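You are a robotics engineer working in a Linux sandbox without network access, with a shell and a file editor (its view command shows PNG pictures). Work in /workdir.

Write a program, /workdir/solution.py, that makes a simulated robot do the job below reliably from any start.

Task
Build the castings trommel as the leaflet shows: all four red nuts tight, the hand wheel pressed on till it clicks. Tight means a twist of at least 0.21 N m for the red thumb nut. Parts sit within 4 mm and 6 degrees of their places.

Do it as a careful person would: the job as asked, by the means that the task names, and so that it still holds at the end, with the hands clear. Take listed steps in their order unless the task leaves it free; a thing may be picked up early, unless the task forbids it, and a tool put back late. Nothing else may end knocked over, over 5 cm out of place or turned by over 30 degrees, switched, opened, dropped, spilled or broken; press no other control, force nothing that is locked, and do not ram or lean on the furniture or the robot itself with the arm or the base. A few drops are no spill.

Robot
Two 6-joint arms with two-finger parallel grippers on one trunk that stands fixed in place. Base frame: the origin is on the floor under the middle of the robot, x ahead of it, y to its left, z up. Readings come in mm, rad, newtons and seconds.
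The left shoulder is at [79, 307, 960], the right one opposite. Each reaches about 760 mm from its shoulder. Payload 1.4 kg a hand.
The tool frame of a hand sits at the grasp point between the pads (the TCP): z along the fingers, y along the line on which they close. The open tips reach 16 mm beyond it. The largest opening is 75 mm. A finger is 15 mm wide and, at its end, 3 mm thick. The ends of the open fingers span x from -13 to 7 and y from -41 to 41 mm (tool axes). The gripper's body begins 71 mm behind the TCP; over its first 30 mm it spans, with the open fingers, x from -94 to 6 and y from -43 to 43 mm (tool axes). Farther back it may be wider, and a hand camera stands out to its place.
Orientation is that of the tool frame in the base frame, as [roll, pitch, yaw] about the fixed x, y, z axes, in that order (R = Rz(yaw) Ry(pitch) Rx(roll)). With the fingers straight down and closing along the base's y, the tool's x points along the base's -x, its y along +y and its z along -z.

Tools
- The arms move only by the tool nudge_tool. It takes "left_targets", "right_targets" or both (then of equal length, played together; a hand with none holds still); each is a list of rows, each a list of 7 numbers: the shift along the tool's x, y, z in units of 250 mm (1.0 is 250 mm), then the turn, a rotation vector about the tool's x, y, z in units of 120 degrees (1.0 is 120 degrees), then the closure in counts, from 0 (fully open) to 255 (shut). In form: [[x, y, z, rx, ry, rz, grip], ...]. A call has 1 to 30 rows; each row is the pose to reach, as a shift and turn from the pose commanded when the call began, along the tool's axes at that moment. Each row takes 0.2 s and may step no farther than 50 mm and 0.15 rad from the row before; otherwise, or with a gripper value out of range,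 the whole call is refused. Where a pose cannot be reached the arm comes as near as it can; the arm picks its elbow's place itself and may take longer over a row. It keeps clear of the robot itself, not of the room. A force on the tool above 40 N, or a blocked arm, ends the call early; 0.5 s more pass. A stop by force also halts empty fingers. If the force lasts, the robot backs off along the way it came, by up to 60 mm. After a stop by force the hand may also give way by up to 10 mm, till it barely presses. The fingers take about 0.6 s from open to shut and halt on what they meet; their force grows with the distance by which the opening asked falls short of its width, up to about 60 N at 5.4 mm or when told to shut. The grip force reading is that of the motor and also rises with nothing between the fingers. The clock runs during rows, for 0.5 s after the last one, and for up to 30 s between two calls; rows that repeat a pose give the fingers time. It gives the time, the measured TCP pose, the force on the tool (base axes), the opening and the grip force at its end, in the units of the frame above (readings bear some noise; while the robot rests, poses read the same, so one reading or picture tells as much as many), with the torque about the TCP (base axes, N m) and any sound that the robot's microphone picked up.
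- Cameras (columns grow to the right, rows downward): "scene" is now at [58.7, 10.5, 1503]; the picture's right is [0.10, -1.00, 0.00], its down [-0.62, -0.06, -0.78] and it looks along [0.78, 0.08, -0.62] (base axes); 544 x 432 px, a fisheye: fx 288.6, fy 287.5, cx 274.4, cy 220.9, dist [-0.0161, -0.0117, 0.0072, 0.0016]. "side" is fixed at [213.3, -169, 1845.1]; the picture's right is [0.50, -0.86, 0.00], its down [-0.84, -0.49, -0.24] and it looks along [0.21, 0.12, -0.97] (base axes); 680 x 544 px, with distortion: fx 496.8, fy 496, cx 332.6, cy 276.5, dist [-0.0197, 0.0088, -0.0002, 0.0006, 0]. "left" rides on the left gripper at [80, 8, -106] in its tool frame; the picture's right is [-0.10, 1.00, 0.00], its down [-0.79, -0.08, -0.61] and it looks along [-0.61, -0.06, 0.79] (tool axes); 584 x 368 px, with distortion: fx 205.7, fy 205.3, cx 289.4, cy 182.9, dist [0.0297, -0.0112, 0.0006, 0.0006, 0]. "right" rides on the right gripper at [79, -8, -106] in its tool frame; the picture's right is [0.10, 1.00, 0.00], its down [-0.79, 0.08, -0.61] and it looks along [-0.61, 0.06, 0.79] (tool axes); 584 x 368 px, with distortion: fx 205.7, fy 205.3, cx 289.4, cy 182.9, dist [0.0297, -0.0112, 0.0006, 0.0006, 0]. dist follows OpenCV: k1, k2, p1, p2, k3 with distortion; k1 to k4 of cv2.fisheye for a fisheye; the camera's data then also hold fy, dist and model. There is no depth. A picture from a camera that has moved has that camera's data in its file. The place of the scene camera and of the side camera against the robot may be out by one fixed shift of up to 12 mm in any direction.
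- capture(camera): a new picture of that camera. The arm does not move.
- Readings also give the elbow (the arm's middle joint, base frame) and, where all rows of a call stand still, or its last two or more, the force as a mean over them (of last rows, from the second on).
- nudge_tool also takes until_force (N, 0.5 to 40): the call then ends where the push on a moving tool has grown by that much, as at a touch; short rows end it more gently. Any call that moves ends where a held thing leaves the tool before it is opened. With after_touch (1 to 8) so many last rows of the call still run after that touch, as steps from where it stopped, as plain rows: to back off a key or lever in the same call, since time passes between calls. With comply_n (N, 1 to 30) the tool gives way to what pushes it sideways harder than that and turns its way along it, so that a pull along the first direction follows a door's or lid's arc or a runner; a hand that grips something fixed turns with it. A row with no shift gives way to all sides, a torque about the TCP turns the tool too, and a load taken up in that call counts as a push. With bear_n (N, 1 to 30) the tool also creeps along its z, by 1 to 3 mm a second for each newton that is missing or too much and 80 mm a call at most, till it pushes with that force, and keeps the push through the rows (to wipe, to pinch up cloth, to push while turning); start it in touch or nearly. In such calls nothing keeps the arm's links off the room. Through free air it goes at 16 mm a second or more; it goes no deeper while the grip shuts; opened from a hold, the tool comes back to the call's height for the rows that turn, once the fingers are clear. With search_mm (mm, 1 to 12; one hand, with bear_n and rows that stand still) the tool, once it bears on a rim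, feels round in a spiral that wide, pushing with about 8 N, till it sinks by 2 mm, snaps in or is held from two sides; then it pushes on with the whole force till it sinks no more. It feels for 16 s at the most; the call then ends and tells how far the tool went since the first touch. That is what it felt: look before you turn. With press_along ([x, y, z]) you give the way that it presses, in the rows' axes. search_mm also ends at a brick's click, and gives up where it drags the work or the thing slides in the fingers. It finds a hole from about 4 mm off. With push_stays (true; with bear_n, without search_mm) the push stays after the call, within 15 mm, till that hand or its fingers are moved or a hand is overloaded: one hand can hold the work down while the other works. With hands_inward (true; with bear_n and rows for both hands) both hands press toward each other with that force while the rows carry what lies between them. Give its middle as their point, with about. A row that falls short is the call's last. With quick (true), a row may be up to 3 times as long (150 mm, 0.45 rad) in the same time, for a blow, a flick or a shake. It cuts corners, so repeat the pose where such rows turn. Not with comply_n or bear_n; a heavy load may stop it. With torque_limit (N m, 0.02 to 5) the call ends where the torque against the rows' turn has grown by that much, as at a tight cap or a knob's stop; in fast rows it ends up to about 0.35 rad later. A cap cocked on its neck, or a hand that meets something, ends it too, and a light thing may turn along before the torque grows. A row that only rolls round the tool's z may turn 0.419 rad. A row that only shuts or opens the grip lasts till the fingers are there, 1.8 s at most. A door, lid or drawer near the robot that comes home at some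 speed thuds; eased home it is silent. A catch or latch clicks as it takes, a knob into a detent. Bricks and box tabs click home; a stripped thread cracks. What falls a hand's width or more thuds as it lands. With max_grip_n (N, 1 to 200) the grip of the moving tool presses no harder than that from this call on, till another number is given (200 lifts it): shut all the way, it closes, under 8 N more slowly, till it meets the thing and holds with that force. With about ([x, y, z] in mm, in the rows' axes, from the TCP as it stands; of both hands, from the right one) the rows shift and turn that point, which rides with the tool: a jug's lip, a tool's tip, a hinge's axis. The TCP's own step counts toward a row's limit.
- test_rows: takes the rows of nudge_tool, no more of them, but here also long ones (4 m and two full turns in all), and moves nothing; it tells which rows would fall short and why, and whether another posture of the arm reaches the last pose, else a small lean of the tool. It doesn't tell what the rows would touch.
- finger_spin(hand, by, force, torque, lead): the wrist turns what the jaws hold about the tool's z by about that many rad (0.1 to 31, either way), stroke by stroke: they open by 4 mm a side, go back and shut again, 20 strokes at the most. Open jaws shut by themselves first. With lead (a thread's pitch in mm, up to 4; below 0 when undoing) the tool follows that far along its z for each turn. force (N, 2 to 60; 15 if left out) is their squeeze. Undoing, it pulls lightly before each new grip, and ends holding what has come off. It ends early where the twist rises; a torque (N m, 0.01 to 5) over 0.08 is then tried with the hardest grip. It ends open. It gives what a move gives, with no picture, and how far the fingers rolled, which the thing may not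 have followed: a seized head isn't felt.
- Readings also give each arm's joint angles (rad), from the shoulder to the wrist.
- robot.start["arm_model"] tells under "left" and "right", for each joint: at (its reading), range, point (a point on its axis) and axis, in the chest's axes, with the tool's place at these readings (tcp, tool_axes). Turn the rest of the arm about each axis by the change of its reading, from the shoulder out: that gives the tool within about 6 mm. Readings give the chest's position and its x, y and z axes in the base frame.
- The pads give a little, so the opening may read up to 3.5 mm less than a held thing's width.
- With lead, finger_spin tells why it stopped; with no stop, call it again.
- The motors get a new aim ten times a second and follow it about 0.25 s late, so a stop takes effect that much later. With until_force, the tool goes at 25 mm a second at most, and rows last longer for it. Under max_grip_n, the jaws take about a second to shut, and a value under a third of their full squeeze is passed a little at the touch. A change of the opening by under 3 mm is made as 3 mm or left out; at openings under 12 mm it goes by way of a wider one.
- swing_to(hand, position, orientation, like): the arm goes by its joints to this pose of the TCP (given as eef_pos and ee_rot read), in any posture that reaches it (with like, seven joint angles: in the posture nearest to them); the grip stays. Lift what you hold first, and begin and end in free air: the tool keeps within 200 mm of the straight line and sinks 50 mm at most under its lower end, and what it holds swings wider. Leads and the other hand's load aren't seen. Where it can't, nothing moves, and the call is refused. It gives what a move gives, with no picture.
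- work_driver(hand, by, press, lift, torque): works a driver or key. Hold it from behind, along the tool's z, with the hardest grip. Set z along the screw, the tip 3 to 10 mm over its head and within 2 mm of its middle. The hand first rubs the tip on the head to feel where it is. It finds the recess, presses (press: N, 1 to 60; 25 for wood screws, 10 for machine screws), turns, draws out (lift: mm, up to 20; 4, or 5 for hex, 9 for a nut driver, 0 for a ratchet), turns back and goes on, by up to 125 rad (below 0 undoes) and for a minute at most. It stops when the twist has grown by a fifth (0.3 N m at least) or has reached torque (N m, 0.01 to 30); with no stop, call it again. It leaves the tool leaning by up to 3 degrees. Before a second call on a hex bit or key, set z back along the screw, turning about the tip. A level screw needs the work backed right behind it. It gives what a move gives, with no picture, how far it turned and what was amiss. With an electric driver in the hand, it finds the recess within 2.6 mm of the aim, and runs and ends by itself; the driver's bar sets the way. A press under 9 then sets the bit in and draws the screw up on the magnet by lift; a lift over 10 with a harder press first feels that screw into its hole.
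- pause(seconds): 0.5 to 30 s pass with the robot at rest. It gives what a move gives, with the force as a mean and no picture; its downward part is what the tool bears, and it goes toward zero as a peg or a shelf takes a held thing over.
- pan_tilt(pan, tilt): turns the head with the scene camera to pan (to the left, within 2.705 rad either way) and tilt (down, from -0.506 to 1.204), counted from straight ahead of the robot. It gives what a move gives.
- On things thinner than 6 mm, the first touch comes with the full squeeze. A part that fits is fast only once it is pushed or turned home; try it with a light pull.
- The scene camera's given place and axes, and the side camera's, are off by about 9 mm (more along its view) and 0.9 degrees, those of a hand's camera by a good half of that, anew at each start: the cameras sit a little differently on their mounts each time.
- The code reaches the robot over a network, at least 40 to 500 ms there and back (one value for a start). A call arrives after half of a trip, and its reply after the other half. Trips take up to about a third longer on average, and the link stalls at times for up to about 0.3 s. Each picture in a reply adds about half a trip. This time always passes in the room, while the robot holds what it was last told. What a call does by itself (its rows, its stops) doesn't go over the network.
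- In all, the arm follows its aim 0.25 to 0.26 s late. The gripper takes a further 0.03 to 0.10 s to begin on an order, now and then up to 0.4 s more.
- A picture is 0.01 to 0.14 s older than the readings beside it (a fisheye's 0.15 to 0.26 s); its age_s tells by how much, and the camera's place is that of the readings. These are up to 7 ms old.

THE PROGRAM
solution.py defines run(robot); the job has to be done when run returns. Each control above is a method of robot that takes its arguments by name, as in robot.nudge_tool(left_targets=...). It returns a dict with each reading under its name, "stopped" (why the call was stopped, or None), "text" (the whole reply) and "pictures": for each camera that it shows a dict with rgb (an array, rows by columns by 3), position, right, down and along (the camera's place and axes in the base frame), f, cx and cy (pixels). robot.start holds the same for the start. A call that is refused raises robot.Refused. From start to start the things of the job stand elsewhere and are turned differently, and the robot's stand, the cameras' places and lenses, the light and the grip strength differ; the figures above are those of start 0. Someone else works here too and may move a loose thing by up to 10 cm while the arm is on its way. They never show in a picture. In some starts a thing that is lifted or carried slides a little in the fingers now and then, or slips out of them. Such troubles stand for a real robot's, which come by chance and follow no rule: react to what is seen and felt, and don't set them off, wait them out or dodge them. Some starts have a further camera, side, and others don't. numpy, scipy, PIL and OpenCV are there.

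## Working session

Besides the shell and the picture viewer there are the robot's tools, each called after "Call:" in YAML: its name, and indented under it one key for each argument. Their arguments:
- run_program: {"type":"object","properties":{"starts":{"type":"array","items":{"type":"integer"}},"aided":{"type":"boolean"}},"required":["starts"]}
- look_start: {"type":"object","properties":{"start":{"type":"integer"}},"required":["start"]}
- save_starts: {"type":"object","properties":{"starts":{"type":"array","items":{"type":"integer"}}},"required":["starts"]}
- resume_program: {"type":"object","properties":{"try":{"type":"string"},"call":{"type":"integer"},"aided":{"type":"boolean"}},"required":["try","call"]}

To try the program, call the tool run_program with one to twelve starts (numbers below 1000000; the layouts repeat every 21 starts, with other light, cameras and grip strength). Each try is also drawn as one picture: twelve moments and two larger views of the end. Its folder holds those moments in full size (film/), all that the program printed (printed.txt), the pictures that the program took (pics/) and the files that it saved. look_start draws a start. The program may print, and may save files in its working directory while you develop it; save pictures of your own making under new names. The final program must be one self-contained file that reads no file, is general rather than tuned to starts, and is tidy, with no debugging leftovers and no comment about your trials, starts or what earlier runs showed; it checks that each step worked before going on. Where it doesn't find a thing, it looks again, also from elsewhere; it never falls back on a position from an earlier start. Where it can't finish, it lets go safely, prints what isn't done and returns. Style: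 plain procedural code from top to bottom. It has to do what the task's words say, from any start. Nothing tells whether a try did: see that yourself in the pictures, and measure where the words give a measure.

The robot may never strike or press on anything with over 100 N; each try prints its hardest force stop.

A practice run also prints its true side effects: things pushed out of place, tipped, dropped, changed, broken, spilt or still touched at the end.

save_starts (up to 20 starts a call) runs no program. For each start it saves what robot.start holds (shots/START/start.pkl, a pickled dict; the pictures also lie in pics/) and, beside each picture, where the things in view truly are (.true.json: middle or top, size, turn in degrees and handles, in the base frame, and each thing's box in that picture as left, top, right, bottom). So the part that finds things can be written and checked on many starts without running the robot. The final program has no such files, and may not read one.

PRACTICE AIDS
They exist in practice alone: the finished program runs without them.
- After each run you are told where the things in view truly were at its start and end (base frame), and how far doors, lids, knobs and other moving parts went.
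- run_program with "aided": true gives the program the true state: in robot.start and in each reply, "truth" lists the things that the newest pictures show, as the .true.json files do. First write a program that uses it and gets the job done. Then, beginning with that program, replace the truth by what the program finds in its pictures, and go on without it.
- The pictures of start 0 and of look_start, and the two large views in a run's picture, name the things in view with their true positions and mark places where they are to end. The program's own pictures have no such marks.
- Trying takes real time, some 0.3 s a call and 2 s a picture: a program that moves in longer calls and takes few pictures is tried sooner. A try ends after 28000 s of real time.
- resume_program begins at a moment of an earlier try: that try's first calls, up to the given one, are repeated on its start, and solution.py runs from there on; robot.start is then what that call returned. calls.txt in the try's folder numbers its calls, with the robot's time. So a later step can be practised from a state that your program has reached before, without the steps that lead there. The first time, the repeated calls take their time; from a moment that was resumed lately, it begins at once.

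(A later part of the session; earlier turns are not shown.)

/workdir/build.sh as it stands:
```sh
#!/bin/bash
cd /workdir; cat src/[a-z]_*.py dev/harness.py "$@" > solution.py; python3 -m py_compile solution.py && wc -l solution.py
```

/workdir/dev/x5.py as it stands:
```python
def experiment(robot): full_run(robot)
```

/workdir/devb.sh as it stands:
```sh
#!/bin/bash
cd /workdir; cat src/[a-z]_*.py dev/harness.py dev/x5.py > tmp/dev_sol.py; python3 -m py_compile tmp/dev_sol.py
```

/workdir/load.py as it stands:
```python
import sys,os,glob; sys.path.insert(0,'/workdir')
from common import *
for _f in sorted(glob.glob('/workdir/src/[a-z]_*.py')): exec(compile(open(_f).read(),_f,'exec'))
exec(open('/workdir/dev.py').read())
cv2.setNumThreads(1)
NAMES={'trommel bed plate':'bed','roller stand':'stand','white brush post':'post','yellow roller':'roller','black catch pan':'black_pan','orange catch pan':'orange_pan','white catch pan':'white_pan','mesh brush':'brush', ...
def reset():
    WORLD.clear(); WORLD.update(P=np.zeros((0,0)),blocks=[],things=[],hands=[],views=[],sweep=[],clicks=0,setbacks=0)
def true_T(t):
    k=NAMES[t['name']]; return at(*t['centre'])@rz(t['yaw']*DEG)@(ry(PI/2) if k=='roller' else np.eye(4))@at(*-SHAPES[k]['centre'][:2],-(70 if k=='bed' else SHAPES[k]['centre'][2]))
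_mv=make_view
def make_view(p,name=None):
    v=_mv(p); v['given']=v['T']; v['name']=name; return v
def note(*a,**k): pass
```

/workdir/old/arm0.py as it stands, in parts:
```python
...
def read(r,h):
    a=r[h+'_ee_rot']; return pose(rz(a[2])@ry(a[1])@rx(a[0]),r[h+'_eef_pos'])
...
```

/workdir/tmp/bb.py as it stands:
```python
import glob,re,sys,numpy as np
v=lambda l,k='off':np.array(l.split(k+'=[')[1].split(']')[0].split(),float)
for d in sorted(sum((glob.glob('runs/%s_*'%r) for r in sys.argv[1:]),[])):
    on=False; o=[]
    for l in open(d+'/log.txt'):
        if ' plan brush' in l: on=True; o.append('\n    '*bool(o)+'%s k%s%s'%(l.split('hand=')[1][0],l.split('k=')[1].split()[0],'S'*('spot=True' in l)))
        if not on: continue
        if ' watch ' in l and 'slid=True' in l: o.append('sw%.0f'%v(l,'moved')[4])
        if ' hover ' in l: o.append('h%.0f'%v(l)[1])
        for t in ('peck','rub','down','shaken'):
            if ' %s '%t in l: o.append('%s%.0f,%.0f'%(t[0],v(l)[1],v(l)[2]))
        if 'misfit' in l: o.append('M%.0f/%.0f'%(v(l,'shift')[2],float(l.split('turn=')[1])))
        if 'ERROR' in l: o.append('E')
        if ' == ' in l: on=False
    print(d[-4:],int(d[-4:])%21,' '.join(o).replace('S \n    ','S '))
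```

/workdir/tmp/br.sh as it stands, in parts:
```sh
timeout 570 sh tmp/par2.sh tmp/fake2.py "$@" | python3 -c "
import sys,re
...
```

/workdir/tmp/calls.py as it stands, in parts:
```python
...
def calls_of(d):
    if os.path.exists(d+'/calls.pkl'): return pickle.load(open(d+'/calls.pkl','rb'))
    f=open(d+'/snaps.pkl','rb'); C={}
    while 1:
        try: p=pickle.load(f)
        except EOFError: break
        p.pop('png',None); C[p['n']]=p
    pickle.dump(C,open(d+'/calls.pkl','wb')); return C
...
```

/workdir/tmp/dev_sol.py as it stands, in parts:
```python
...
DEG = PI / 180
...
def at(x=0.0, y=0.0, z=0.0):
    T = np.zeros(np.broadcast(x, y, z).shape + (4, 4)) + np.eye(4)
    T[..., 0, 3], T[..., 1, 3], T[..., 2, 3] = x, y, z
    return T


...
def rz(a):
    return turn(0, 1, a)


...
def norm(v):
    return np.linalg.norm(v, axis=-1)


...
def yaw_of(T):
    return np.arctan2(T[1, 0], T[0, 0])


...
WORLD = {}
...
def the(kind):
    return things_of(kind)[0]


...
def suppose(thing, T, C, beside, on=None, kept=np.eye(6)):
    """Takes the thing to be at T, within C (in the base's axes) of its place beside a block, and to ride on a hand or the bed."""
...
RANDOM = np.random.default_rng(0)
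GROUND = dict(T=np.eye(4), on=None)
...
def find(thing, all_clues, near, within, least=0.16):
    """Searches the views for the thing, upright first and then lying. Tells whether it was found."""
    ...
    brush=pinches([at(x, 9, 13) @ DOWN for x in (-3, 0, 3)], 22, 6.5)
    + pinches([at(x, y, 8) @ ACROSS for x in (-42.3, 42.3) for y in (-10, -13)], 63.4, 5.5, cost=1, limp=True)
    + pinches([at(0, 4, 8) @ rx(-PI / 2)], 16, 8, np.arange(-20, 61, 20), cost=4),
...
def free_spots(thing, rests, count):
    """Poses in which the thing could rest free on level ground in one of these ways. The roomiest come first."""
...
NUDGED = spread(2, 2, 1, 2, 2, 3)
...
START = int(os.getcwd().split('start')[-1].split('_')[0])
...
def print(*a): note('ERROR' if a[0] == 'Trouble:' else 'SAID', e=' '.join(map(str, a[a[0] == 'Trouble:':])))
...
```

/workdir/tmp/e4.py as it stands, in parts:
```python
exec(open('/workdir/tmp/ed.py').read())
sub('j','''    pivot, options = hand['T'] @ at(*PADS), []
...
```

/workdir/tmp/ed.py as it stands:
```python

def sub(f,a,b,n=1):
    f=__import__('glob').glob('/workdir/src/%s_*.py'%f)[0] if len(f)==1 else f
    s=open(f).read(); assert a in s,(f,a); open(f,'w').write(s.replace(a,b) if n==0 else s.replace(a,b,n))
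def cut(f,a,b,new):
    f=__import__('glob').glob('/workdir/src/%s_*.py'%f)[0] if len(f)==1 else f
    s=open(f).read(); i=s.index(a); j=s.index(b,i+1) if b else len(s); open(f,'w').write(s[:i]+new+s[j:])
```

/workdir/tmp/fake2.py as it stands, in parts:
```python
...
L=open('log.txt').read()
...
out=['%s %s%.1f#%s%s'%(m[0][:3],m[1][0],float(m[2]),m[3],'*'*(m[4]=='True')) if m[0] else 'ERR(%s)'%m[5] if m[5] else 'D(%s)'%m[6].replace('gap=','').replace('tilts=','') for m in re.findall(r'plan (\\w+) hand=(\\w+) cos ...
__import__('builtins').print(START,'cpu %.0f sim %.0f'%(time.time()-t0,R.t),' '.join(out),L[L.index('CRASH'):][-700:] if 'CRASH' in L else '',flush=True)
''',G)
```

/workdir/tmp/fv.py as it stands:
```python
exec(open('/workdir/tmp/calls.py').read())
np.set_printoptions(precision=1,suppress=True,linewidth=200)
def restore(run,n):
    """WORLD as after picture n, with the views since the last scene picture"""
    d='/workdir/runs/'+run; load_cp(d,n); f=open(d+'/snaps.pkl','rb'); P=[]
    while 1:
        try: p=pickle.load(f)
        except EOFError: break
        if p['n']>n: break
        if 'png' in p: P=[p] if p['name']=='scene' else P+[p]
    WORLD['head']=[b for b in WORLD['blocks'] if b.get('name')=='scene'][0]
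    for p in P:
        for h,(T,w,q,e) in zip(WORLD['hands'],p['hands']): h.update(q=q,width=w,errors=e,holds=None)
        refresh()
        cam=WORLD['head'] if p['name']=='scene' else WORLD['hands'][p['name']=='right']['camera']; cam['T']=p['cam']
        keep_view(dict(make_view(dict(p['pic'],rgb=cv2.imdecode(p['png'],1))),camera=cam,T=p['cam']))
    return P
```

```bash
cd /workdir && export OMP_NUM_THREADS=1 OPENBLAS_NUM_THREADS=1; python3 - <<'E'
exec(open('/workdir/tmp/ed.py').read())
sub('h',"cost=1, limp=True","cost=0.5, limp=True")
s=open('tmp/fake2.py').read()
s=s.replace("CAR=[]\n","""CAR=[]; RANDOM=np.random.default_rng(START); RG=np.random.default_rng(START+7); MOVED=[]
def drag_bed(goal,_d=drag_bed):
    _d(goal); b=the('bed'); suppose(b,b['T']@at(*RG.uniform(-8,8,2))@rz(RG.uniform(-3.5,3.5)*DEG),NUDGED/16,GROUND)
def do_step(action,thing,goal,_d=do_step):
    if not thing['on'] and not WORLD['setbacks'] and RG.random()<0.12 and thing['kind'] not in ('roller','post'):
        sp=free_spots(thing,[np.eye(4)],20000); sp=sp[norm(sp[:,:2,3]-thing['T'][:2,3])<100]
        if len(sp): suppose(thing,sp[RG.integers(len(sp))],NUDGED,GROUND); MOVED.append('%s@%.0f,%.0f'%(thing['kind'],*thing['T'][:2,3]))
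    _d(action,thing,goal)
""").replace("' '.join(out),L[","' '.join(out),'MOVED(%s)'%' '.join(MOVED),L[")
open('tmp/fake3.py','w').write(s)
E
cat > tmp/sw.py <<'E'
import sys,re
for f in sys.argv[1:]:
  for l in open(f):
    e=re.findall(r'ERR\(.*?\)',l)
    if e or 'CRASH' in l or not l[0].isdigit(): print(l.split()[0],int(l.split()[0])%21 if l[0].isdigit() else '',len(e),set(e),re.findall(r'MOVED\(.*?\)',l),l[l.find('CRASH'):] if 'CRASH' in l else '')
E
./devb.sh; cp tmp/dev_sol.py tmp/sweep_sol.py; export SOL=/workdir/tmp/sweep_sol.py; (timeout 560 python3 tmp/fake3.py $(seq 2100 2114) > tmp/s1.txt 2>&1 & timeout 560 python3 tmp/fake3.py $(seq 2115 2129) > tmp/s2.txt 2>&1; wait); wc -l tmp/s1.txt tmp/s2.txt; python3 tmp/sw.py tmp/s1.txt tmp/s2.txt
```

```text
   15 tmp/s1.txt
   15 tmp/s2.txt
   30 total
2119 19 1 {'ERR(no clear way for the right arm)'} ['MOVED(orange_pan@325,-260)'] 
```

```bash
cd /workdir && export OMP_NUM_THREADS=1 OPENBLAS_NUM_THREADS=1; cp -r src old/c16; ./build.sh dev/x5.py; python3 -m py_compile solution.py; export SOL=/workdir/tmp/sweep_sol.py; nohup setsid nice timeout 3300 python3 tmp/fake3.py $(seq 2130 2230) > tmp/s1.txt 2>&1 &
sleep 1
```

```text
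2480 solution.py
```

Call:
run_program:
  starts: [1179,1185,1199,1201,1202,1203,1205,1207,1210,1211,1212,1215]
  aided: true

```text
start 1179: the program ran to its end; ended at 1842 s after 716 calls; force stops 0; side effects: none; picture: runs/022_start1179/film.png
truly, at the start (base frame, mm): trommel bed plate middle [466.0, 172.0, 810.0], turned -90.0 degrees; roller stand middle [364.0, 369.0, 775.0], turned -89.0 degrees; white brush post middle [460.0, -27.0, 796.0], turned -90.0 degrees; roller stand middle [363.0, 431.0, 775.0], turned -89.0 degrees; white brush post middle [460.0, -77.0, 796.0], turned -90.0 degrees; yellow roller middle [475.0, 374.0, 769.0], turned -89.0 degrees; yellow roller middle [474.0, 436.0, 769.0], turned -89.0 degrees; yellow roller middle [541.0, 376.0, 769.0], turned -89.0 degrees; yellow roller middle [540.0, 438.0, 769.0], turned -89.0 degrees; black catch pan middle [321.0, -269.0, 765.0], turned -65.0 degrees; orange catch pan middle [355.0, -163.0, 765.0], turned -90.0 degrees; white catch pan middle [517.0, -260.0, 765.0], turned 119.0 degrees; mesh brush middle [620.0, -247.0, 757.0], turned -86.0 degrees; mesh drum middle [605.0, 545.0, 851.0], turned -61.0 degrees; feed hopper middle [382.0, 621.0, 814.0], turned 96.0 degrees; red thumb nut middle [309.0, -14.0, 757.0], turned 30.0 degrees
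truly, at the end (base frame, mm): trommel bed plate middle [403.0, 171.0, 810.0], turned -90.0 degrees; roller stand middle [402.0, 256.0, 780.0], turned -90.0 degrees; white brush post middle [479.0, 217.0, 801.0], turned -10.0 degrees; roller stand middle [403.0, 87.0, 780.0], turned -90.0 degrees; white brush post middle [479.0, 127.0, 801.0], turned -18.0 degrees; yellow roller middle [446.0, 87.0, 799.0], turned -90.0 degrees; yellow roller middle [445.0, 256.0, 799.0], turned -90.0 degrees; yellow roller middle [361.0, 86.0, 799.0], turned -90.0 degrees; yellow roller middle [360.0, 255.0, 799.0], turned -90.0 degrees; black catch pan middle [403.0, 207.0, 770.0], turned -90.0 degrees; orange catch pan middle [404.0, 138.0, 770.0], turned -91.0 degrees; white catch pan middle [404.0, 46.0, 770.0], turned 90.0 degrees; mesh brush middle [470.0, 171.0, 856.0], turned -90.0 degrees; mesh drum middle [403.0, 159.0, 855.0], turned -180.0 degrees; feed hopper middle [403.0, 296.0, 819.0], turned -90.0 degrees; red thumb nut middle [404.0, 256.0, 774.0], turned 91.0 degrees

start 1185: the program ran to its end; ended at 2039 s after 973 calls; force stops 0; side effects: none; picture: runs/022_start1185/film.png
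truly, at the start (base frame, mm): trommel bed plate middle [468.0, 69.0, 810.0], turned 11.0 degrees; roller stand middle [316.0, 244.0, 775.0], turned -119.0 degrees; white brush post middle [443.0, -110.0, 796.0], turned -91.0 degrees; roller stand middle [354.0, 322.0, 775.0], turned 59.0 degrees; white brush post middle [442.0, -160.0, 796.0], turned -91.0 degrees; yellow roller middle [469.0, 246.0, 769.0], turned -90.0 degrees; yellow roller middle [468.0, 308.0, 769.0], turned -90.0 degrees; yellow roller middle [535.0, 246.0, 769.0], turned -90.0 degrees; yellow roller middle [534.0, 308.0, 769.0], turned -90.0 degrees; black catch pan middle [344.0, -362.0, 765.0], turned 124.0 degrees; orange catch pan middle [336.0, -245.0, 765.0], turned -91.0 degrees; white catch pan middle [558.0, -380.0, 764.0], turned 133.0 degrees; mesh brush middle [588.0, -260.0, 757.0], turned -164.0 degrees; mesh drum middle [567.0, 476.0, 851.0], turned 7.0 degrees; feed hopper middle [302.0, 449.0, 814.0], turned -172.0 degrees; red thumb nut middle [305.0, -109.0, 757.0], turned -91.0 degrees
truly, at the end (base frame, mm): trommel bed plate middle [431.0, 63.0, 810.0], turned -92.0 degrees; roller stand middle [428.0, -21.0, 780.0], turned -92.0 degrees; white brush post middle [508.0, 105.0, 801.0], turned -2.0 degrees; roller stand middle [433.0, 148.0, 780.0], turned 88.0 degrees; white brush post middle [504.0, 15.0, 801.0], turned 15.0 degrees; yellow roller middle [471.0, -22.0, 799.0], turned -92.0 degrees; yellow roller middle [476.0, 148.0, 799.0], turned -92.0 degrees; yellow roller middle [386.0, -19.0, 799.0], turned -92.0 degrees; yellow roller middle [391.0, 151.0, 799.0], turned -92.0 degrees; black catch pan middle [433.0, 97.0, 770.0], turned -92.0 degrees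; orange catch pan middle [430.0, 29.0, 770.0], turned -94.0 degrees; white catch pan middle [426.0, -64.0, 770.0], turned -92.0 degrees; mesh brush middle [497.0, 60.0, 856.0], turned -91.0 degrees; mesh drum middle [430.0, 52.0, 855.0], turned -2.0 degrees; feed hopper middle [435.0, 188.0, 819.0], turned -92.0 degrees; red thumb nut middle [434.0, 148.0, 774.0], turned -169.0 degrees

start 1199: the program ran to its end; ended at 1784 s after 731 calls; force stops 0; side effects: drum on the floor; picture: runs/022_start1199/film.png
truly, at the start (base frame, mm): trommel bed plate middle [530.0, 70.0, 810.0], turned -90.0 degrees; roller stand middle [410.0, 267.0, 775.0], turned -90.0 degrees; white brush post middle [510.0, -127.0, 796.0], turned -90.0 degrees; roller stand middle [394.0, 381.0, 775.0], turned 90.0 degrees; white brush post middle [510.0, -177.0, 796.0], turned -90.0 degrees; yellow roller middle [521.0, 270.0, 769.0], turned -90.0 degrees; yellow roller middle [521.0, 332.0, 769.0], turned -90.0 degrees; yellow roller middle [587.0, 270.0, 769.0], turned -90.0 degrees; yellow roller middle [587.0, 332.0, 769.0], turned -90.0 degrees; black catch pan middle [369.0, -394.0, 764.0], turned -142.0 degrees; orange catch pan middle [405.0, -263.0, 765.0], turned -90.0 degrees; white catch pan middle [498.0, -356.0, 765.0], turned -62.0 degrees; mesh brush middle [656.0, -249.0, 757.0], turned -90.0 degrees; mesh drum middle [575.0, 485.0, 851.0], turned 18.0 degrees; feed hopper middle [427.0, 489.0, 814.0], turned -14.0 degrees; red thumb nut middle [460.0, -154.0, 757.0], turned 82.0 degrees
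truly, at the end (base frame, mm): trommel bed plate middle [418.0, 66.0, 810.0], turned -89.0 degrees; roller stand middle [417.0, 151.0, 780.0], turned -89.0 degrees; white brush post middle [493.0, 112.0, 801.0], turned -14.0 degrees; roller stand middle [419.0, -20.0, 780.0], turned 91.0 degrees; white brush post middle [495.0, 22.0, 801.0], turned 1.0 degrees; yellow roller middle [461.0, -18.0, 799.0], turned -88.0 degrees; yellow roller middle [458.0, 152.0, 799.0], turned -89.0 degrees; yellow roller middle [377.0, -20.0, 799.0], turned -89.0 degrees; yellow roller middle [375.0, 150.0, 799.0], turned -89.0 degrees; black catch pan middle [419.0, 98.0, 770.0], turned -89.0 degrees; orange catch pan middle [420.0, 31.0, 770.0], turned -89.0 degrees; white catch pan middle [422.0, -61.0, 770.0], turned -89.0 degrees; mesh brush middle [485.0, 66.0, 856.0], turned -89.0 degrees; mesh drum middle [-749.0, 591.0, 56.0], turned -98.0 degrees; feed hopper middle [426.0, 489.0, 814.0], turned -16.0 degrees; red thumb nut middle [420.0, -19.0, 774.0], turned 44.0 degrees

start 1201: the program ran to its end; ended at 1637 s after 679 calls; force stops 1, the hardest at 40 N; side effects: none; picture: runs/022_start1201/film.png
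truly, at the start (base frame, mm): trommel bed plate middle [530.0, 70.0, 810.0], turned -90.0 degrees; roller stand middle [410.0, 267.0, 775.0], turned -90.0 degrees; white brush post middle [510.0, -127.0, 796.0], turned -90.0 degrees; roller stand middle [327.0, 460.0, 773.0], turned 161.0 degrees; white brush post middle [510.0, -177.0, 796.0], turned -90.0 degrees; yellow roller middle [521.0, 270.0, 769.0], turned -90.0 degrees; yellow roller middle [521.0, 332.0, 769.0], turned -90.0 degrees; yellow roller middle [587.0, 270.0, 769.0], turned -90.0 degrees; yellow roller middle [587.0, 332.0, 769.0], turned -90.0 degrees; black catch pan middle [449.0, -375.0, 765.0], turned 161.0 degrees; orange catch pan middle [392.0, -259.0, 765.0], turned 86.0 degrees; white catch pan middle [594.0, -356.0, 765.0], turned -114.0 degrees; mesh brush middle [654.0, -225.0, 757.0], turned -90.0 degrees; mesh drum middle [703.0, 443.0, 849.0], turned -125.0 degrees; feed hopper middle [388.0, 338.0, 814.0], turned -103.0 degrees; red thumb nut middle [372.0, -127.0, 757.0], turned -90.0 degrees
truly, at the end (base frame, mm): trommel bed plate middle [417.0, 68.0, 810.0], turned -90.0 degrees; roller stand middle [417.0, 152.0, 780.0], turned -90.0 degrees; white brush post middle [492.0, 113.0, 801.0], turned -30.0 degrees; roller stand middle [418.0, -17.0, 780.0], turned 90.0 degrees; white brush post middle [492.0, 23.0, 801.0], turned 17.0 degrees; yellow roller middle [461.0, -18.0, 799.0], turned -90.0 degrees; yellow roller middle [460.0, 154.0, 799.0], turned -90.0 degrees; yellow roller middle [375.0, -18.0, 799.0], turned -90.0 degrees; yellow roller middle [374.0, 152.0, 799.0], turned -90.0 degrees; black catch pan middle [416.0, 101.0, 770.0], turned -89.0 degrees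; orange catch pan middle [416.0, 34.0, 770.0], turned 91.0 degrees; white catch pan middle [417.0, -59.0, 770.0], turned -89.0 degrees; mesh brush middle [484.0, 67.0, 856.0], turned -90.0 degrees; mesh drum middle [418.0, 56.0, 855.0], turned -180.0 degrees; feed hopper middle [415.0, 192.0, 819.0], turned -89.0 degrees; red thumb nut middle [416.0, 153.0, 774.0], turned -87.0 degrees

start 1202: the program ran to its end; ended at 1694 s after 697 calls; force stops 0; side effects: none; picture: runs/022_start1202/film.png
truly, at the start (base frame, mm): trommel bed plate middle [480.0, 120.0, 810.0], turned -90.0 degrees; roller stand middle [305.0, 570.0, 775.0], turned -29.0 degrees; white brush post middle [460.0, -77.0, 796.0], turned -90.0 degrees; roller stand middle [337.0, 423.0, 775.0], turned -65.0 degrees; white brush post middle [460.0, -127.0, 796.0], turned -90.0 degrees; yellow roller middle [476.0, 351.0, 769.0], turned -91.0 degrees; yellow roller middle [477.0, 413.0, 769.0], turned -91.0 degrees; yellow roller middle [542.0, 350.0, 769.0], turned -91.0 degrees; yellow roller middle [543.0, 412.0, 769.0], turned -91.0 degrees; black catch pan middle [322.0, -332.0, 765.0], turned -172.0 degrees; orange catch pan middle [355.0, -213.0, 765.0], turned -90.0 degrees; white catch pan middle [468.0, -294.0, 765.0], turned -173.0 degrees; mesh brush middle [630.0, -253.0, 757.0], turned 65.0 degrees; mesh drum middle [504.0, 527.0, 851.0], turned 166.0 degrees; feed hopper middle [387.0, 523.0, 814.0], turned -91.0 degrees; red thumb nut middle [578.0, -104.0, 757.0], turned 138.0 degrees
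truly, at the end (base frame, mm): trommel bed plate middle [393.0, 133.0, 810.0], turned -89.0 degrees; roller stand middle [393.0, 49.0, 780.0], turned -89.0 degrees; white brush post middle [468.0, 180.0, 801.0], turned -28.0 degrees; roller stand middle [392.0, 219.0, 780.0], turned -90.0 degrees; white brush post middle [469.0, 89.0, 801.0], turned 0.0 degrees; yellow roller middle [436.0, 49.0, 799.0], turned -89.0 degrees; yellow roller middle [435.0, 219.0, 799.0], turned -90.0 degrees; yellow roller middle [350.0, 49.0, 799.0], turned -89.0 degrees; yellow roller middle [350.0, 219.0, 799.0], turned -90.0 degrees; black catch pan middle [392.0, 166.0, 770.0], turned -89.0 degrees; orange catch pan middle [395.0, 98.0, 770.0], turned -90.0 degrees; white catch pan middle [395.0, 8.0, 770.0], turned 91.0 degrees; mesh brush middle [460.0, 134.0, 856.0], turned -88.0 degrees; mesh drum middle [393.0, 123.0, 855.0], turned -180.0 degrees; feed hopper middle [392.0, 258.0, 819.0], turned -89.0 degrees; red thumb nut middle [469.0, 179.0, 872.0], turned 153.0 degrees

start 1203: the program ran to its end; ended at 1674 s after 714 calls; force stops 0; side effects: none; picture: runs/022_start1203/film.png
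truly, at the start (base frame, mm): trommel bed plate middle [530.0, 20.0, 810.0], turned -90.0 degrees; roller stand middle [340.0, 185.0, 775.0], turned -1.0 degrees; white brush post middle [489.0, -200.0, 796.0], turned -87.0 degrees; roller stand middle [408.0, 300.0, 775.0], turned 0.0 degrees; white brush post middle [492.0, -250.0, 796.0], turned -87.0 degrees; yellow roller middle [504.0, 217.0, 769.0], turned -90.0 degrees; yellow roller middle [504.0, 279.0, 769.0], turned -90.0 degrees; yellow roller middle [570.0, 217.0, 769.0], turned -90.0 degrees; yellow roller middle [570.0, 279.0, 769.0], turned -90.0 degrees; black catch pan middle [432.0, -420.0, 765.0], turned 96.0 degrees; orange catch pan middle [392.0, -342.0, 765.0], turned -87.0 degrees; white catch pan middle [651.0, -419.0, 765.0], turned 102.0 degrees; mesh brush middle [613.0, -245.0, 757.0], turned 99.0 degrees; mesh drum middle [599.0, 497.0, 849.0], turned 146.0 degrees; feed hopper middle [366.0, 575.0, 764.0], turned -126.0 degrees; red thumb nut middle [375.0, -142.0, 748.0], turned -89.0 degrees
truly, at the end (base frame, mm): trommel bed plate middle [417.0, 10.0, 810.0], turned -89.0 degrees; roller stand middle [417.0, -75.0, 780.0], turned 91.0 degrees; white brush post middle [492.0, 56.0, 801.0], turned -28.0 degrees; roller stand middle [416.0, 95.0, 780.0], turned 91.0 degrees; white brush post middle [493.0, -35.0, 801.0], turned 15.0 degrees; yellow roller middle [460.0, -76.0, 799.0], turned -89.0 degrees; yellow roller middle [459.0, 94.0, 799.0], turned -89.0 degrees; yellow roller middle [375.0, -76.0, 799.0], turned -89.0 degrees; yellow roller middle [373.0, 94.0, 799.0], turned -89.0 degrees; black catch pan middle [416.0, 43.0, 770.0], turned -89.0 degrees; orange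 catch pan middle [418.0, -25.0, 770.0], turned -90.0 degrees; white catch pan middle [419.0, -116.0, 770.0], turned 91.0 degrees; mesh brush middle [484.0, 12.0, 856.0], turned -88.0 degrees; mesh drum middle [417.0, -3.0, 855.0], turned 1.0 degrees; feed hopper middle [415.0, 134.0, 819.0], turned -89.0 degrees; red thumb nut middle [493.0, -34.0, 872.0], turned -8.0 degrees

start 1205: the program ran to its end; ended at 1958 s after 786 calls; force stops 0; side effects: none; picture: runs/022_start1205/film.png
truly, at the start (base frame, mm): trommel bed plate middle [501.0, 107.0, 810.0], turned 10.0 degrees; roller stand middle [424.0, 275.0, 775.0], turned -72.0 degrees; white brush post middle [510.0, -128.0, 796.0], turned -89.0 degrees; roller stand middle [353.0, 396.0, 775.0], turned -166.0 degrees; white brush post middle [511.0, -178.0, 796.0], turned -89.0 degrees; yellow roller middle [521.0, 270.0, 769.0], turned -90.0 degrees; yellow roller middle [521.0, 332.0, 769.0], turned -90.0 degrees; yellow roller middle [587.0, 270.0, 769.0], turned -90.0 degrees; yellow roller middle [587.0, 332.0, 769.0], turned -90.0 degrees; black catch pan middle [351.0, -381.0, 765.0], turned -165.0 degrees; orange catch pan middle [407.0, -265.0, 765.0], turned -89.0 degrees; white catch pan middle [499.0, -392.0, 765.0], turned -134.0 degrees; mesh brush middle [655.0, -224.0, 757.0], turned -89.0 degrees; mesh drum middle [623.0, 469.0, 851.0], turned 5.0 degrees; feed hopper middle [419.0, 509.0, 814.0], turned -114.0 degrees; red thumb nut middle [391.0, -96.0, 752.0], turned 126.0 degrees
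truly, at the end (base frame, mm): trommel bed plate middle [415.0, 67.0, 810.0], turned -89.0 degrees; roller stand middle [413.0, 152.0, 780.0], turned -88.0 degrees; white brush post middle [490.0, 114.0, 801.0], turned -26.0 degrees; roller stand middle [417.0, -18.0, 780.0], turned -89.0 degrees; white brush post middle [491.0, 23.0, 801.0], turned 18.0 degrees; yellow roller middle [460.0, -17.0, 799.0], turned -89.0 degrees; yellow roller middle [456.0, 152.0, 799.0], turned -88.0 degrees; yellow roller middle [374.0, -19.0, 799.0], turned -89.0 degrees; yellow roller middle [370.0, 151.0, 799.0], turned -88.0 degrees; black catch pan middle [414.0, 99.0, 770.0], turned -88.0 degrees; orange catch pan middle [416.0, 34.0, 770.0], turned 91.0 degrees; white catch pan middle [418.0, -60.0, 770.0], turned -89.0 degrees; mesh brush middle [481.0, 68.0, 856.0], turned -89.0 degrees; mesh drum middle [415.0, 54.0, 855.0], turned -179.0 degrees; feed hopper middle [412.0, 190.0, 819.0], turned -88.0 degrees; red thumb nut middle [490.0, 113.0, 872.0], turned -2.0 degrees

start 1207: the program ran to its end; ended at 1998 s after 777 calls; force stops 0; side effects: none; picture: runs/022_start1207/film.png
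truly, at the start (base frame, mm): trommel bed plate middle [504.0, 24.0, 810.0], turned -170.0 degrees; roller stand middle [405.0, 249.0, 775.0], turned 20.0 degrees; white brush post middle [508.0, -147.0, 796.0], turned -90.0 degrees; roller stand middle [410.0, 492.0, 755.0], turned 88.0 degrees; white brush post middle [508.0, -197.0, 796.0], turned -90.0 degrees; yellow roller middle [515.0, 185.0, 769.0], turned -90.0 degrees; yellow roller middle [516.0, 247.0, 769.0], turned -90.0 degrees; yellow roller middle [581.0, 185.0, 769.0], turned -90.0 degrees; yellow roller middle [582.0, 247.0, 769.0], turned -90.0 degrees; black catch pan middle [402.0, -390.0, 765.0], turned -106.0 degrees; orange catch pan middle [403.0, -283.0, 765.0], turned -90.0 degrees; white catch pan middle [647.0, -417.0, 764.0], turned -30.0 degrees; mesh brush middle [652.0, -245.0, 757.0], turned -90.0 degrees; mesh drum middle [562.0, 392.0, 851.0], turned -1.0 degrees; feed hopper middle [692.0, 309.0, 805.0], turned 30.0 degrees; red thumb nut middle [340.0, -148.0, 757.0], turned 3.0 degrees
truly, at the end (base frame, mm): trommel bed plate middle [416.0, 17.0, 810.0], turned -91.0 degrees; roller stand middle [419.0, 102.0, 780.0], turned 88.0 degrees; white brush post middle [493.0, 59.0, 801.0], turned 14.0 degrees; roller stand middle [413.0, -68.0, 780.0], turned -92.0 degrees; white brush post middle [492.0, -31.0, 801.0], turned 8.0 degrees; yellow roller middle [456.0, -68.0, 799.0], turned -92.0 degrees; yellow roller middle [461.0, 102.0, 799.0], turned -92.0 degrees; yellow roller middle [371.0, -65.0, 799.0], turned -92.0 degrees; yellow roller middle [376.0, 105.0, 799.0], turned -92.0 degrees; black catch pan middle [418.0, 51.0, 770.0], turned -91.0 degrees; orange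 catch pan middle [416.0, -19.0, 770.0], turned 89.0 degrees; white catch pan middle [412.0, -110.0, 770.0], turned 88.0 degrees; mesh brush middle [483.0, 15.0, 856.0], turned -91.0 degrees; mesh drum middle [416.0, 6.0, 855.0], turned -2.0 degrees; feed hopper middle [419.0, 141.0, 819.0], turned -92.0 degrees; red thumb nut middle [491.0, -30.0, 872.0], turned 8.0 degrees

start 1210: the program ran to its end; ended at 1721 s after 707 calls; force stops 0; side effects: none; picture: runs/022_start1210/film.png
truly, at the start (base frame, mm): trommel bed plate middle [447.0, 118.0, 810.0], turned -9.0 degrees; roller stand middle [338.0, 277.0, 773.0], turned -107.0 degrees; white brush post middle [465.0, -63.0, 796.0], turned -93.0 degrees; roller stand middle [355.0, 377.0, 775.0], turned -88.0 degrees; white brush post middle [462.0, -113.0, 796.0], turned -93.0 degrees; yellow roller middle [469.0, 321.0, 769.0], turned -88.0 degrees; yellow roller middle [467.0, 383.0, 769.0], turned -88.0 degrees; yellow roller middle [535.0, 323.0, 769.0], turned -88.0 degrees; yellow roller middle [533.0, 385.0, 769.0], turned -88.0 degrees; black catch pan middle [333.0, -316.0, 765.0], turned 36.0 degrees; orange catch pan middle [353.0, -194.0, 765.0], turned -93.0 degrees; white catch pan middle [456.0, -333.0, 764.0], turned -9.0 degrees; mesh brush middle [603.0, -277.0, 757.0], turned -103.0 degrees; mesh drum middle [511.0, 515.0, 851.0], turned -73.0 degrees; feed hopper middle [313.0, 507.0, 814.0], turned -61.0 degrees; red thumb nut middle [339.0, -70.0, 757.0], turned 70.0 degrees
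truly, at the end (base frame, mm): trommel bed plate middle [429.0, 125.0, 810.0], turned -89.0 degrees; roller stand middle [430.0, 40.0, 780.0], turned -89.0 degrees; white brush post middle [505.0, 170.0, 801.0], turned -45.0 degrees; roller stand middle [429.0, 210.0, 780.0], turned -89.0 degrees; white brush post middle [506.0, 82.0, 801.0], turned -5.0 degrees; yellow roller middle [473.0, 41.0, 799.0], turned -89.0 degrees; yellow roller middle [471.0, 211.0, 799.0], turned -89.0 degrees; yellow roller middle [387.0, 40.0, 799.0], turned -89.0 degrees; yellow roller middle [386.0, 211.0, 799.0], turned -89.0 degrees; black catch pan middle [428.0, 158.0, 770.0], turned 90.0 degrees; orange catch pan middle [430.0, 89.0, 770.0], turned -89.0 degrees; white catch pan middle [431.0, -1.0, 770.0], turned -90.0 degrees; mesh brush middle [496.0, 125.0, 856.0], turned -89.0 degrees; mesh drum middle [430.0, 113.0, 855.0], turned -180.0 degrees; feed hopper middle [427.0, 250.0, 819.0], turned -88.0 degrees; red thumb nut middle [428.0, 210.0, 774.0], turned 122.0 degrees

start 1211: the program ran to its end; ended at 1667 s after 687 calls; force stops 0; side effects: none; picture: runs/022_start1211/film.png
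truly, at the start (base frame, mm): trommel bed plate middle [530.0, 20.0, 810.0], turned -90.0 degrees; roller stand middle [564.0, 412.0, 775.0], turned -176.0 degrees; white brush post middle [514.0, -183.0, 796.0], turned -91.0 degrees; roller stand middle [394.0, 300.0, 775.0], turned -115.0 degrees; white brush post middle [512.0, -233.0, 796.0], turned -91.0 degrees; yellow roller middle [527.0, 242.0, 769.0], turned -86.0 degrees; yellow roller middle [522.0, 303.0, 769.0], turned -86.0 degrees; yellow roller middle [593.0, 247.0, 769.0], turned -86.0 degrees; yellow roller middle [588.0, 309.0, 769.0], turned -86.0 degrees; black catch pan middle [403.0, -407.0, 765.0], turned -91.0 degrees; orange catch pan middle [406.0, -317.0, 765.0], turned -91.0 degrees; white catch pan middle [556.0, -438.0, 765.0], turned 103.0 degrees; mesh brush middle [655.0, -285.0, 757.0], turned -91.0 degrees; mesh drum middle [661.0, 419.0, 851.0], turned 88.0 degrees; feed hopper middle [396.0, 448.0, 814.0], turned -117.0 degrees; red thumb nut middle [558.0, -221.0, 757.0], turned 8.0 degrees
truly, at the end (base frame, mm): trommel bed plate middle [433.0, 24.0, 810.0], turned -89.0 degrees; roller stand middle [435.0, -62.0, 780.0], turned 91.0 degrees; white brush post middle [508.0, 70.0, 801.0], turned -14.0 degrees; roller stand middle [432.0, 110.0, 780.0], turned -89.0 degrees; white brush post middle [509.0, -20.0, 801.0], turned -28.0 degrees; yellow roller middle [478.0, -61.0, 799.0], turned -89.0 degrees; yellow roller middle [474.0, 109.0, 799.0], turned -89.0 degrees; yellow roller middle [392.0, -62.0, 799.0], turned -89.0 degrees; yellow roller middle [389.0, 108.0, 799.0], turned -89.0 degrees; black catch pan middle [432.0, 58.0, 770.0], turned 91.0 degrees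; orange catch pan middle [435.0, -10.0, 770.0], turned 91.0 degrees; white catch pan middle [434.0, -103.0, 770.0], turned 91.0 degrees; mesh brush middle [500.0, 24.0, 856.0], turned -88.0 degrees; mesh drum middle [434.0, 12.0, 855.0], turned 1.0 degrees; feed hopper middle [431.0, 149.0, 819.0], turned -89.0 degrees; red thumb nut middle [508.0, 70.0, 872.0], turned -75.0 degrees

start 1212: the program ran to its end; ended at 1848 s after 773 calls; force stops 0; side effects: none; picture: runs/022_start1212/film.png
truly, at the start (base frame, mm): trommel bed plate middle [505.0, -72.0, 810.0], turned -170.0 degrees; roller stand middle [372.0, 133.0, 774.0], turned 8.0 degrees; white brush post middle [510.0, -227.0, 796.0], turned -90.0 degrees; roller stand middle [409.0, 244.0, 775.0], turned -100.0 degrees; white brush post middle [510.0, -277.0, 796.0], turned -90.0 degrees; yellow roller middle [514.0, 180.0, 769.0], turned -87.0 degrees; yellow roller middle [511.0, 242.0, 769.0], turned -87.0 degrees; yellow roller middle [580.0, 184.0, 769.0], turned -87.0 degrees; yellow roller middle [577.0, 246.0, 769.0], turned -87.0 degrees; black catch pan middle [398.0, -498.0, 763.0], turned -98.0 degrees; orange catch pan middle [405.0, -363.0, 765.0], turned -90.0 degrees; white catch pan middle [540.0, -484.0, 765.0], turned -14.0 degrees; mesh brush middle [654.0, -325.0, 757.0], turned -90.0 degrees; mesh drum middle [541.0, 357.0, 851.0], turned -168.0 degrees; feed hopper middle [331.0, 361.0, 814.0], turned 164.0 degrees; red thumb nut middle [589.0, -269.0, 757.0], turned 15.0 degrees
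truly, at the end (base frame, mm): trommel bed plate middle [413.0, -23.0, 810.0], turned -92.0 degrees; roller stand middle [409.0, -108.0, 780.0], turned 88.0 degrees; white brush post middle [491.0, 20.0, 801.0], turned -48.0 degrees; roller stand middle [416.0, 62.0, 780.0], turned 88.0 degrees; white brush post middle [487.0, -71.0, 801.0], turned 57.0 degrees; yellow roller middle [452.0, -111.0, 799.0], turned -92.0 degrees; yellow roller middle [458.0, 59.0, 799.0], turned -91.0 degrees; yellow roller middle [367.0, -107.0, 799.0], turned -92.0 degrees; yellow roller middle [373.0, 63.0, 799.0], turned -93.0 degrees; black catch pan middle [415.0, 11.0, 770.0], turned 88.0 degrees; orange catch pan middle [413.0, -57.0, 770.0], turned 88.0 degrees; white catch pan middle [410.0, -149.0, 770.0], turned 88.0 degrees; mesh brush middle [480.0, -26.0, 856.0], turned -91.0 degrees; mesh drum middle [412.0, -37.0, 855.0], turned 178.0 degrees; feed hopper middle [417.0, 102.0, 819.0], turned -92.0 degrees; red thumb nut middle [490.0, 20.0, 872.0], turned 19.0 degrees

start 1215: the program ran to its end; ended at 1851 s after 773 calls; force stops 1, the hardest at 40 N; side effects: none; picture: runs/022_start1215/film.png
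truly, at the start (base frame, mm): trommel bed plate middle [514.0, 128.0, 810.0], turned 154.0 degrees; roller stand middle [397.0, 572.0, 775.0], turned -83.0 degrees; white brush post middle [512.0, -64.0, 796.0], turned -90.0 degrees; roller stand middle [395.0, 366.0, 775.0], turned 50.0 degrees; white brush post middle [512.0, -114.0, 796.0], turned -90.0 degrees; yellow roller middle [521.0, 320.0, 769.0], turned -90.0 degrees; yellow roller middle [521.0, 382.0, 769.0], turned -90.0 degrees; yellow roller middle [587.0, 320.0, 769.0], turned -90.0 degrees; yellow roller middle [587.0, 382.0, 769.0], turned -90.0 degrees; black catch pan middle [408.0, -290.0, 765.0], turned -90.0 degrees; orange catch pan middle [408.0, -200.0, 765.0], turned -90.0 degrees; white catch pan middle [575.0, -309.0, 765.0], turned 109.0 degrees; mesh brush middle [656.0, -162.0, 757.0], turned -90.0 degrees; mesh drum middle [627.0, 597.0, 849.0], turned 153.0 degrees; feed hopper middle [747.0, 492.0, 764.0], turned -74.0 degrees; red thumb nut middle [509.0, -236.0, 757.0], turned -136.0 degrees
truly, at the end (base frame, mm): trommel bed plate middle [418.0, 121.0, 810.0], turned -89.0 degrees; roller stand middle [420.0, 35.0, 780.0], turned -89.0 degrees; white brush post middle [493.0, 166.0, 801.0], turned -44.0 degrees; roller stand middle [417.0, 205.0, 780.0], turned 91.0 degrees; white brush post middle [493.0, 76.0, 801.0], turned 0.0 degrees; yellow roller middle [462.0, 36.0, 799.0], turned -89.0 degrees; yellow roller middle [459.0, 205.0, 799.0], turned -89.0 degrees; yellow roller middle [377.0, 34.0, 799.0], turned -89.0 degrees; yellow roller middle [374.0, 204.0, 799.0], turned -89.0 degrees; black catch pan middle [416.0, 154.0, 770.0], turned -88.0 degrees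; orange catch pan middle [419.0, 86.0, 770.0], turned -89.0 degrees; white catch pan middle [420.0, -6.0, 770.0], turned 91.0 degrees; mesh brush middle [483.0, 121.0, 856.0], turned -89.0 degrees; mesh drum middle [418.0, 108.0, 855.0], turned 1.0 degrees; feed hopper middle [416.0, 244.0, 819.0], turned -90.0 degrees; red thumb nut middle [494.0, 77.0, 872.0], turned 113.0 degrees
```

```bash
cd /workdir; export OMP_NUM_THREADS=1 OPENBLAS_NUM_THREADS=1; for d in runs/022_*; do echo "== $d $(grep -c 'nut is tight' $d/log.txt) $(grep -h 'wheel holds\|trommel is\|Not done' $d/log.txt | sed 's/.*e=//' | tr '\n' ' ')"; grep -h "ERROR\|CRASH\|by force\|force on" $d/log.txt | cut -c1-170; done; python3 tmp/bb.py 022 | cut -c1-200; wc -l tmp/s1.txt; python3 tmp/sw.py tmp/s1.txt
```

```text
== runs/022_start1179 4 The wheel holds against a pull; it clicked. The trommel is built. 
 479  1199 ERROR e=the brush is not where it was
== runs/022_start1185 4 The wheel holds against a pull; it clicked. The trommel is built. 
 437   791 ERROR e=a nut is not tight on its seat
 600  1138 ERROR e=the orange_pan does not sit in its place
 624  1185 ERROR e=the orange_pan does not sit in its place
== runs/022_start1199 4 Not done: drum, hopper, wheel 
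 623  1541 ERROR e=the drum was not found
 649  1600 ERROR e=the drum was not found
 675  1659 ERROR e=the drum was not found
 701  1716 ERROR e=the drum was not found
 729  1774 ERROR e=the drum was not found
== runs/022_start1201 4 The wheel holds against a pull; it clicked. The trommel is built. 
 104   243 !! nudge_tool stopped=stopped in row 11 (left hand): the force on the tool passed its limit at 40 N (the readings are from after the stop); the commanded pose 
== runs/022_start1202 4 The wheel holds against a pull; it clicked. The trommel is built. 
== runs/022_start1203 4 The wheel holds against a pull; it clicked. The trommel is built. 
== runs/022_start1205 4 The wheel holds against a pull; it clicked. The trommel is built. 
 539  1319 ERROR e=the brush has swung too far in the fingers
== runs/022_start1207 4 The wheel holds against a pull; it clicked. The trommel is built. 
== runs/022_start1210 4 The wheel holds against a pull; it clicked. The trommel is built. 
== runs/022_start1211 4 The wheel holds against a pull; it clicked. The trommel is built. 
== runs/022_start1212 4 The wheel holds against a pull; it clicked. The trommel is built. 
 116   256 ERROR e=the stand is not where it was
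 509  1192 ERROR e=the brush has swung too far in the fingers
== runs/022_start1215 4 The wheel holds against a pull; it clicked. The trommel is built. 
 305   760 !! nudge_tool stopped=stopped in row 6 (right hand): the force on the tool passed its limit at 40 N (the readings are from after the stop); the commanded pose 
 305   760 ERROR e=the fingers have lost their hold on a nut
 499  1177 ERROR e=the brush has swung too far in the fingers
1179 3 r k126S l k47 E 
    l k48 h-2 p1,-0 r-2,-9 d-1,-0 M2/2
1185 9 r k18 h-4 p-1,-9 d-2,-0 M2/2
1199 2 r k127S r k18 h-3 p-1,-11 d0,-0 M1/2
1201 4 r k127S r k18 h-3 p-1,-12 d0,0 M1/2
1202 5 r k47S l k47 h-1 p-2,-8 d-1,1 M3/2
1203 6 r k17 h-5 p-1,-10 d0,0 M1/1
1205 8 r k126S sw11 E 
    r k18 sw1 h-1 p2,-0 r1,0 h0 p-1,-10 d1,1 M2/2
1207 10 r k87S r k18 h0 p0,-0 r0,-0 h1 p0,2 r-0,2 sw2 h-1 p-1,-11 d2,0 M2/1
1210 13 r k126S sw10 
    l k28 sw-1 h-7 p-0,-2 r-1,-12 d-0,-1 M2/3
1211 14 r k126S r k18 h-1 p-1,-11 d0,-1 M2/2
1212 15 r k86S sw11 E 
    r k17 h-3 p0,-9 d1,2 s2,1 M2/2
1215 18 r k127S sw16 E 
    r k18 h-0 p-1,-11 d1,-1 M1/2
1 tmp/s1.txt
nohup:  0 set() [] 
```

```bash
cd /workdir && awk '/plan drum/{p=1} p' runs/022_start1199/log.txt | cut -c1-200 | head -40; grep -B8 "plan drum" runs/022_start1199/log.txt | head -12 | cut -c1-200
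```

```text
 587  1457 plan drum hand=left cost=5.49 k=17 spot=True
 587  1457   .pic c=scene f=
 589  1464   .pic c=left f=drum:0.68(1.6)
 590  1467 hang by=[-5.9 -0.1 -0.5] turn=0.66
 591  1470 at grasp miss=[-1.4  0.5 -2. ]
 592  1471 shut width=22.90 due=24
 593  1473 lifted short=-1.56
 593  1473 route short=-1.17 top=1037.19
 596  1481 watch s=[50.  43.7 16.5 44.9 44.2 46.9] moved=[ 0.9 -0.1  0.2 -0.3  0.3  0.1] slid=False
 596  1481   .pic c=left f=left_:0.78(1.2) bed:0.62(1.6) drum:0.54(1.4)
 598  1488 !! nudge_tool stopped=None text=left joints allow a turn about the tool's z of: [0.698, -3.491] | heard: thud
 599  1490 !! nudge_tool stopped=None text=left joints allow a turn about the tool's z of: [0.698, -3.491] | heard: thud
 600  1490   .pic c=left f=left_:0.67(1.5) bed:0.62(2.0) drum:0.10(0.7)
 602  1495   .pic c=scene f=bed:0.45(1.6)
 604  1498   .pic c=left f=left_:0.63(0.7)
 606  1502   .pic c=left f=left_:0.62(1.5) bed:0.57(1.7)
 608  1507   .pic c=left f=left_:0.52(3.0) bed:0.64(1.3)
 610  1510   .pic c=left f=left_:0.56(2.2) bed:0.57(2.4)
 612  1515   .pic c=left f=left_:0.60(1.7)
 614  1518   .pic c=left f=left_:0.54(2.1) bed:0.39(2.8)
 617  1529   .pic c=right f=right:0.62(0.8) bed:0.58(1.4)
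 619  1533   .pic c=right f=right:0.64(3.0) bed:0.63(2.0)
 621  1537   .pic c=right f=right:0.73(5.2)
 623  1541 ERROR e=the drum was not found
 623  1541   .pic c=right f=right:0.65(0.6) bed:0.58(2.2)
 626  1553   .pic c=scene f=bed:0.46(1.7) left_:0.47(5.2) right:0.52(2.9)
 627  1553 tall kind=drum hidden=False score=0.03
 627  1553   .pic c=scene f=
 628  1553   .pic c=scene f=bed:0.45(1.5)
 630  1557   .pic c=left f=left_:0.62(0.7)
 632  1561   .pic c=left f=left_:0.59(1.2) bed:0.57(1.7)
 634  1566   .pic c=left f=left_:0.56(1.5) bed:0.62(0.8)
 636  1569   .pic c=left f=left_:0.57(1.6) bed:0.56(1.9)
 638  1574   .pic c=left f=left_:0.61(0.9)
 640  1577   .pic c=left f=left_:0.54(3.0) bed:0.37(3.2)
 643  1588   .pic c=right f=right:0.62(1.0) bed:0.57(1.2)
 645  1592   .pic c=right f=right:0.63(2.1) bed:0.63(1.3)
 647  1596   .pic c=right f=right:0.73(5.5)
 649  1600 ERROR e=the drum was not found
 649  1600   .pic c=right f=right:0.66(1.9) bed:0.58(2.5)
 586  1457 nut height first h=0.61 seen=True
 586  1457 nut height h=0.61
 586  1457 SAID e=The nut is tight: the wrist reads 0.97 N m.
 586  1457   .pic c=left f=bed:0.79(0.7) nut:0.63(0.7)
 586  1457 == nut True real=2927 cpu=104
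 586  1457 SAID e=In place: nut
 587  1457 tall kind=drum hidden=True score=0.09
 587  1457 tall kind=hopper hidden=True score=0.19
 587  1457 plan drum hand=left cost=5.49 k=17 spot=True
```

```bash
cd /workdir && export OMP_NUM_THREADS=1 OPENBLAS_NUM_THREADS=1; cat tmp/s1.txt; python3 snap.py 022_start1199 589 596 600 602 --k drum,bed,left_board --full --s 1.25; cat > tmp/u3.py <<'E'
exec(open('/workdir/tmp/fv.py').read())
C=calls_of('/workdir/runs/022_start1199')
for n in range(592,601):
    p=C[n]
    if 'things' in p:
        for k,T,h in p['things']:
            if k in('drum',) or n==596 and k in ('left_board','bed','table','right_board'): print(n,k,T[:3,3],T[:3,2]*57.3,yaw_of(T)/DEG,h)
    if 'r' in p: r=p['r']; print(n,p['call'],np.array(r['left_eef_pos']),np.array(r['left_ee_rot'])/DEG,r['left_width'],np.array(r['left_force']),r['t'], np.array(p['k'].get('left_targets',[[0]*7]))[:,6])
E
python3 tmp/u3.py
```

```text
nohup: failed to run command 'setsid': No such file or directory
592 nudge_tool [565.6 487.6 961. ] [ 179.3   45.  -158.7] 22.9 [-1.1 -1.1  1. ] 1470.8 [255. 255.]
593 nudge_tool [ 565.3  484.7 1002.8] [ 179.6   45.2 -158.4] 22.9 [-8.6 -3.1 -5.2] 1472.8 [255. 255. 255. 255. 255. 255.]
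594 nudge_tool [467.  377.7 989.7] [172.9  41.7 120.2] 22.9 [6.5 2.5 1.5] 1480.4 [255. 255. 255. 255. 255. 255. 255. 255. 255. 255. 255. 255. 255. 255. 255. 255. 255. 255. 255. 255. 255. 255. 255. 255. 255. 255. 255. 255. 255. 255.]
595 nudge_tool [462.8 376.9 985.1] [174.   41.6 121. ] 22.9 [ 2.1  0.6 -0.8] 1481.4 [255.]
596 table [312.7  19.7 740. ] [ 0.  -0.  57.3] -0.751590558558275 False
596 bed [429.   55.9 740.2] [-0.  -0.3 57.3] -89.55925654729162 False
596 left_board [524.4 374.  740. ] [ 0.  -0.  57.3] -90.81551993768113 False
596 right_board [ 516.3 -256.6  740. ] [-0.   0.  57.3] -90.85762404550324 False
596 drum [478.4 358.1 779.9] [ 0.5 -0.4 57.3] -54.15315436622376 True
597 nudge_tool [461.7 375.7 980. ] [171.   45.1 119.4] 22.9 [-8.7 -1.7  8.9] 1486.3 [255. 255. 255. 255. 255. 255. 255. 255. 255. 255. 255. 255. 255. 255.]
598 nudge_tool [462.8 374.6 980. ] [170.5  45.1 119. ] 37.8 [-1.6  0.3  2. ] 1488.4 [255.  255.  255.  126.1 126.1 126.1]
599 nudge_tool [ 451.8  388.1 1024.7] [169.9  45.3 119. ] 37.8 [-6.9 -5.3 -5. ] 1490.4 [126.1 126.1 126.1 126.1 126.1 126.1]
```

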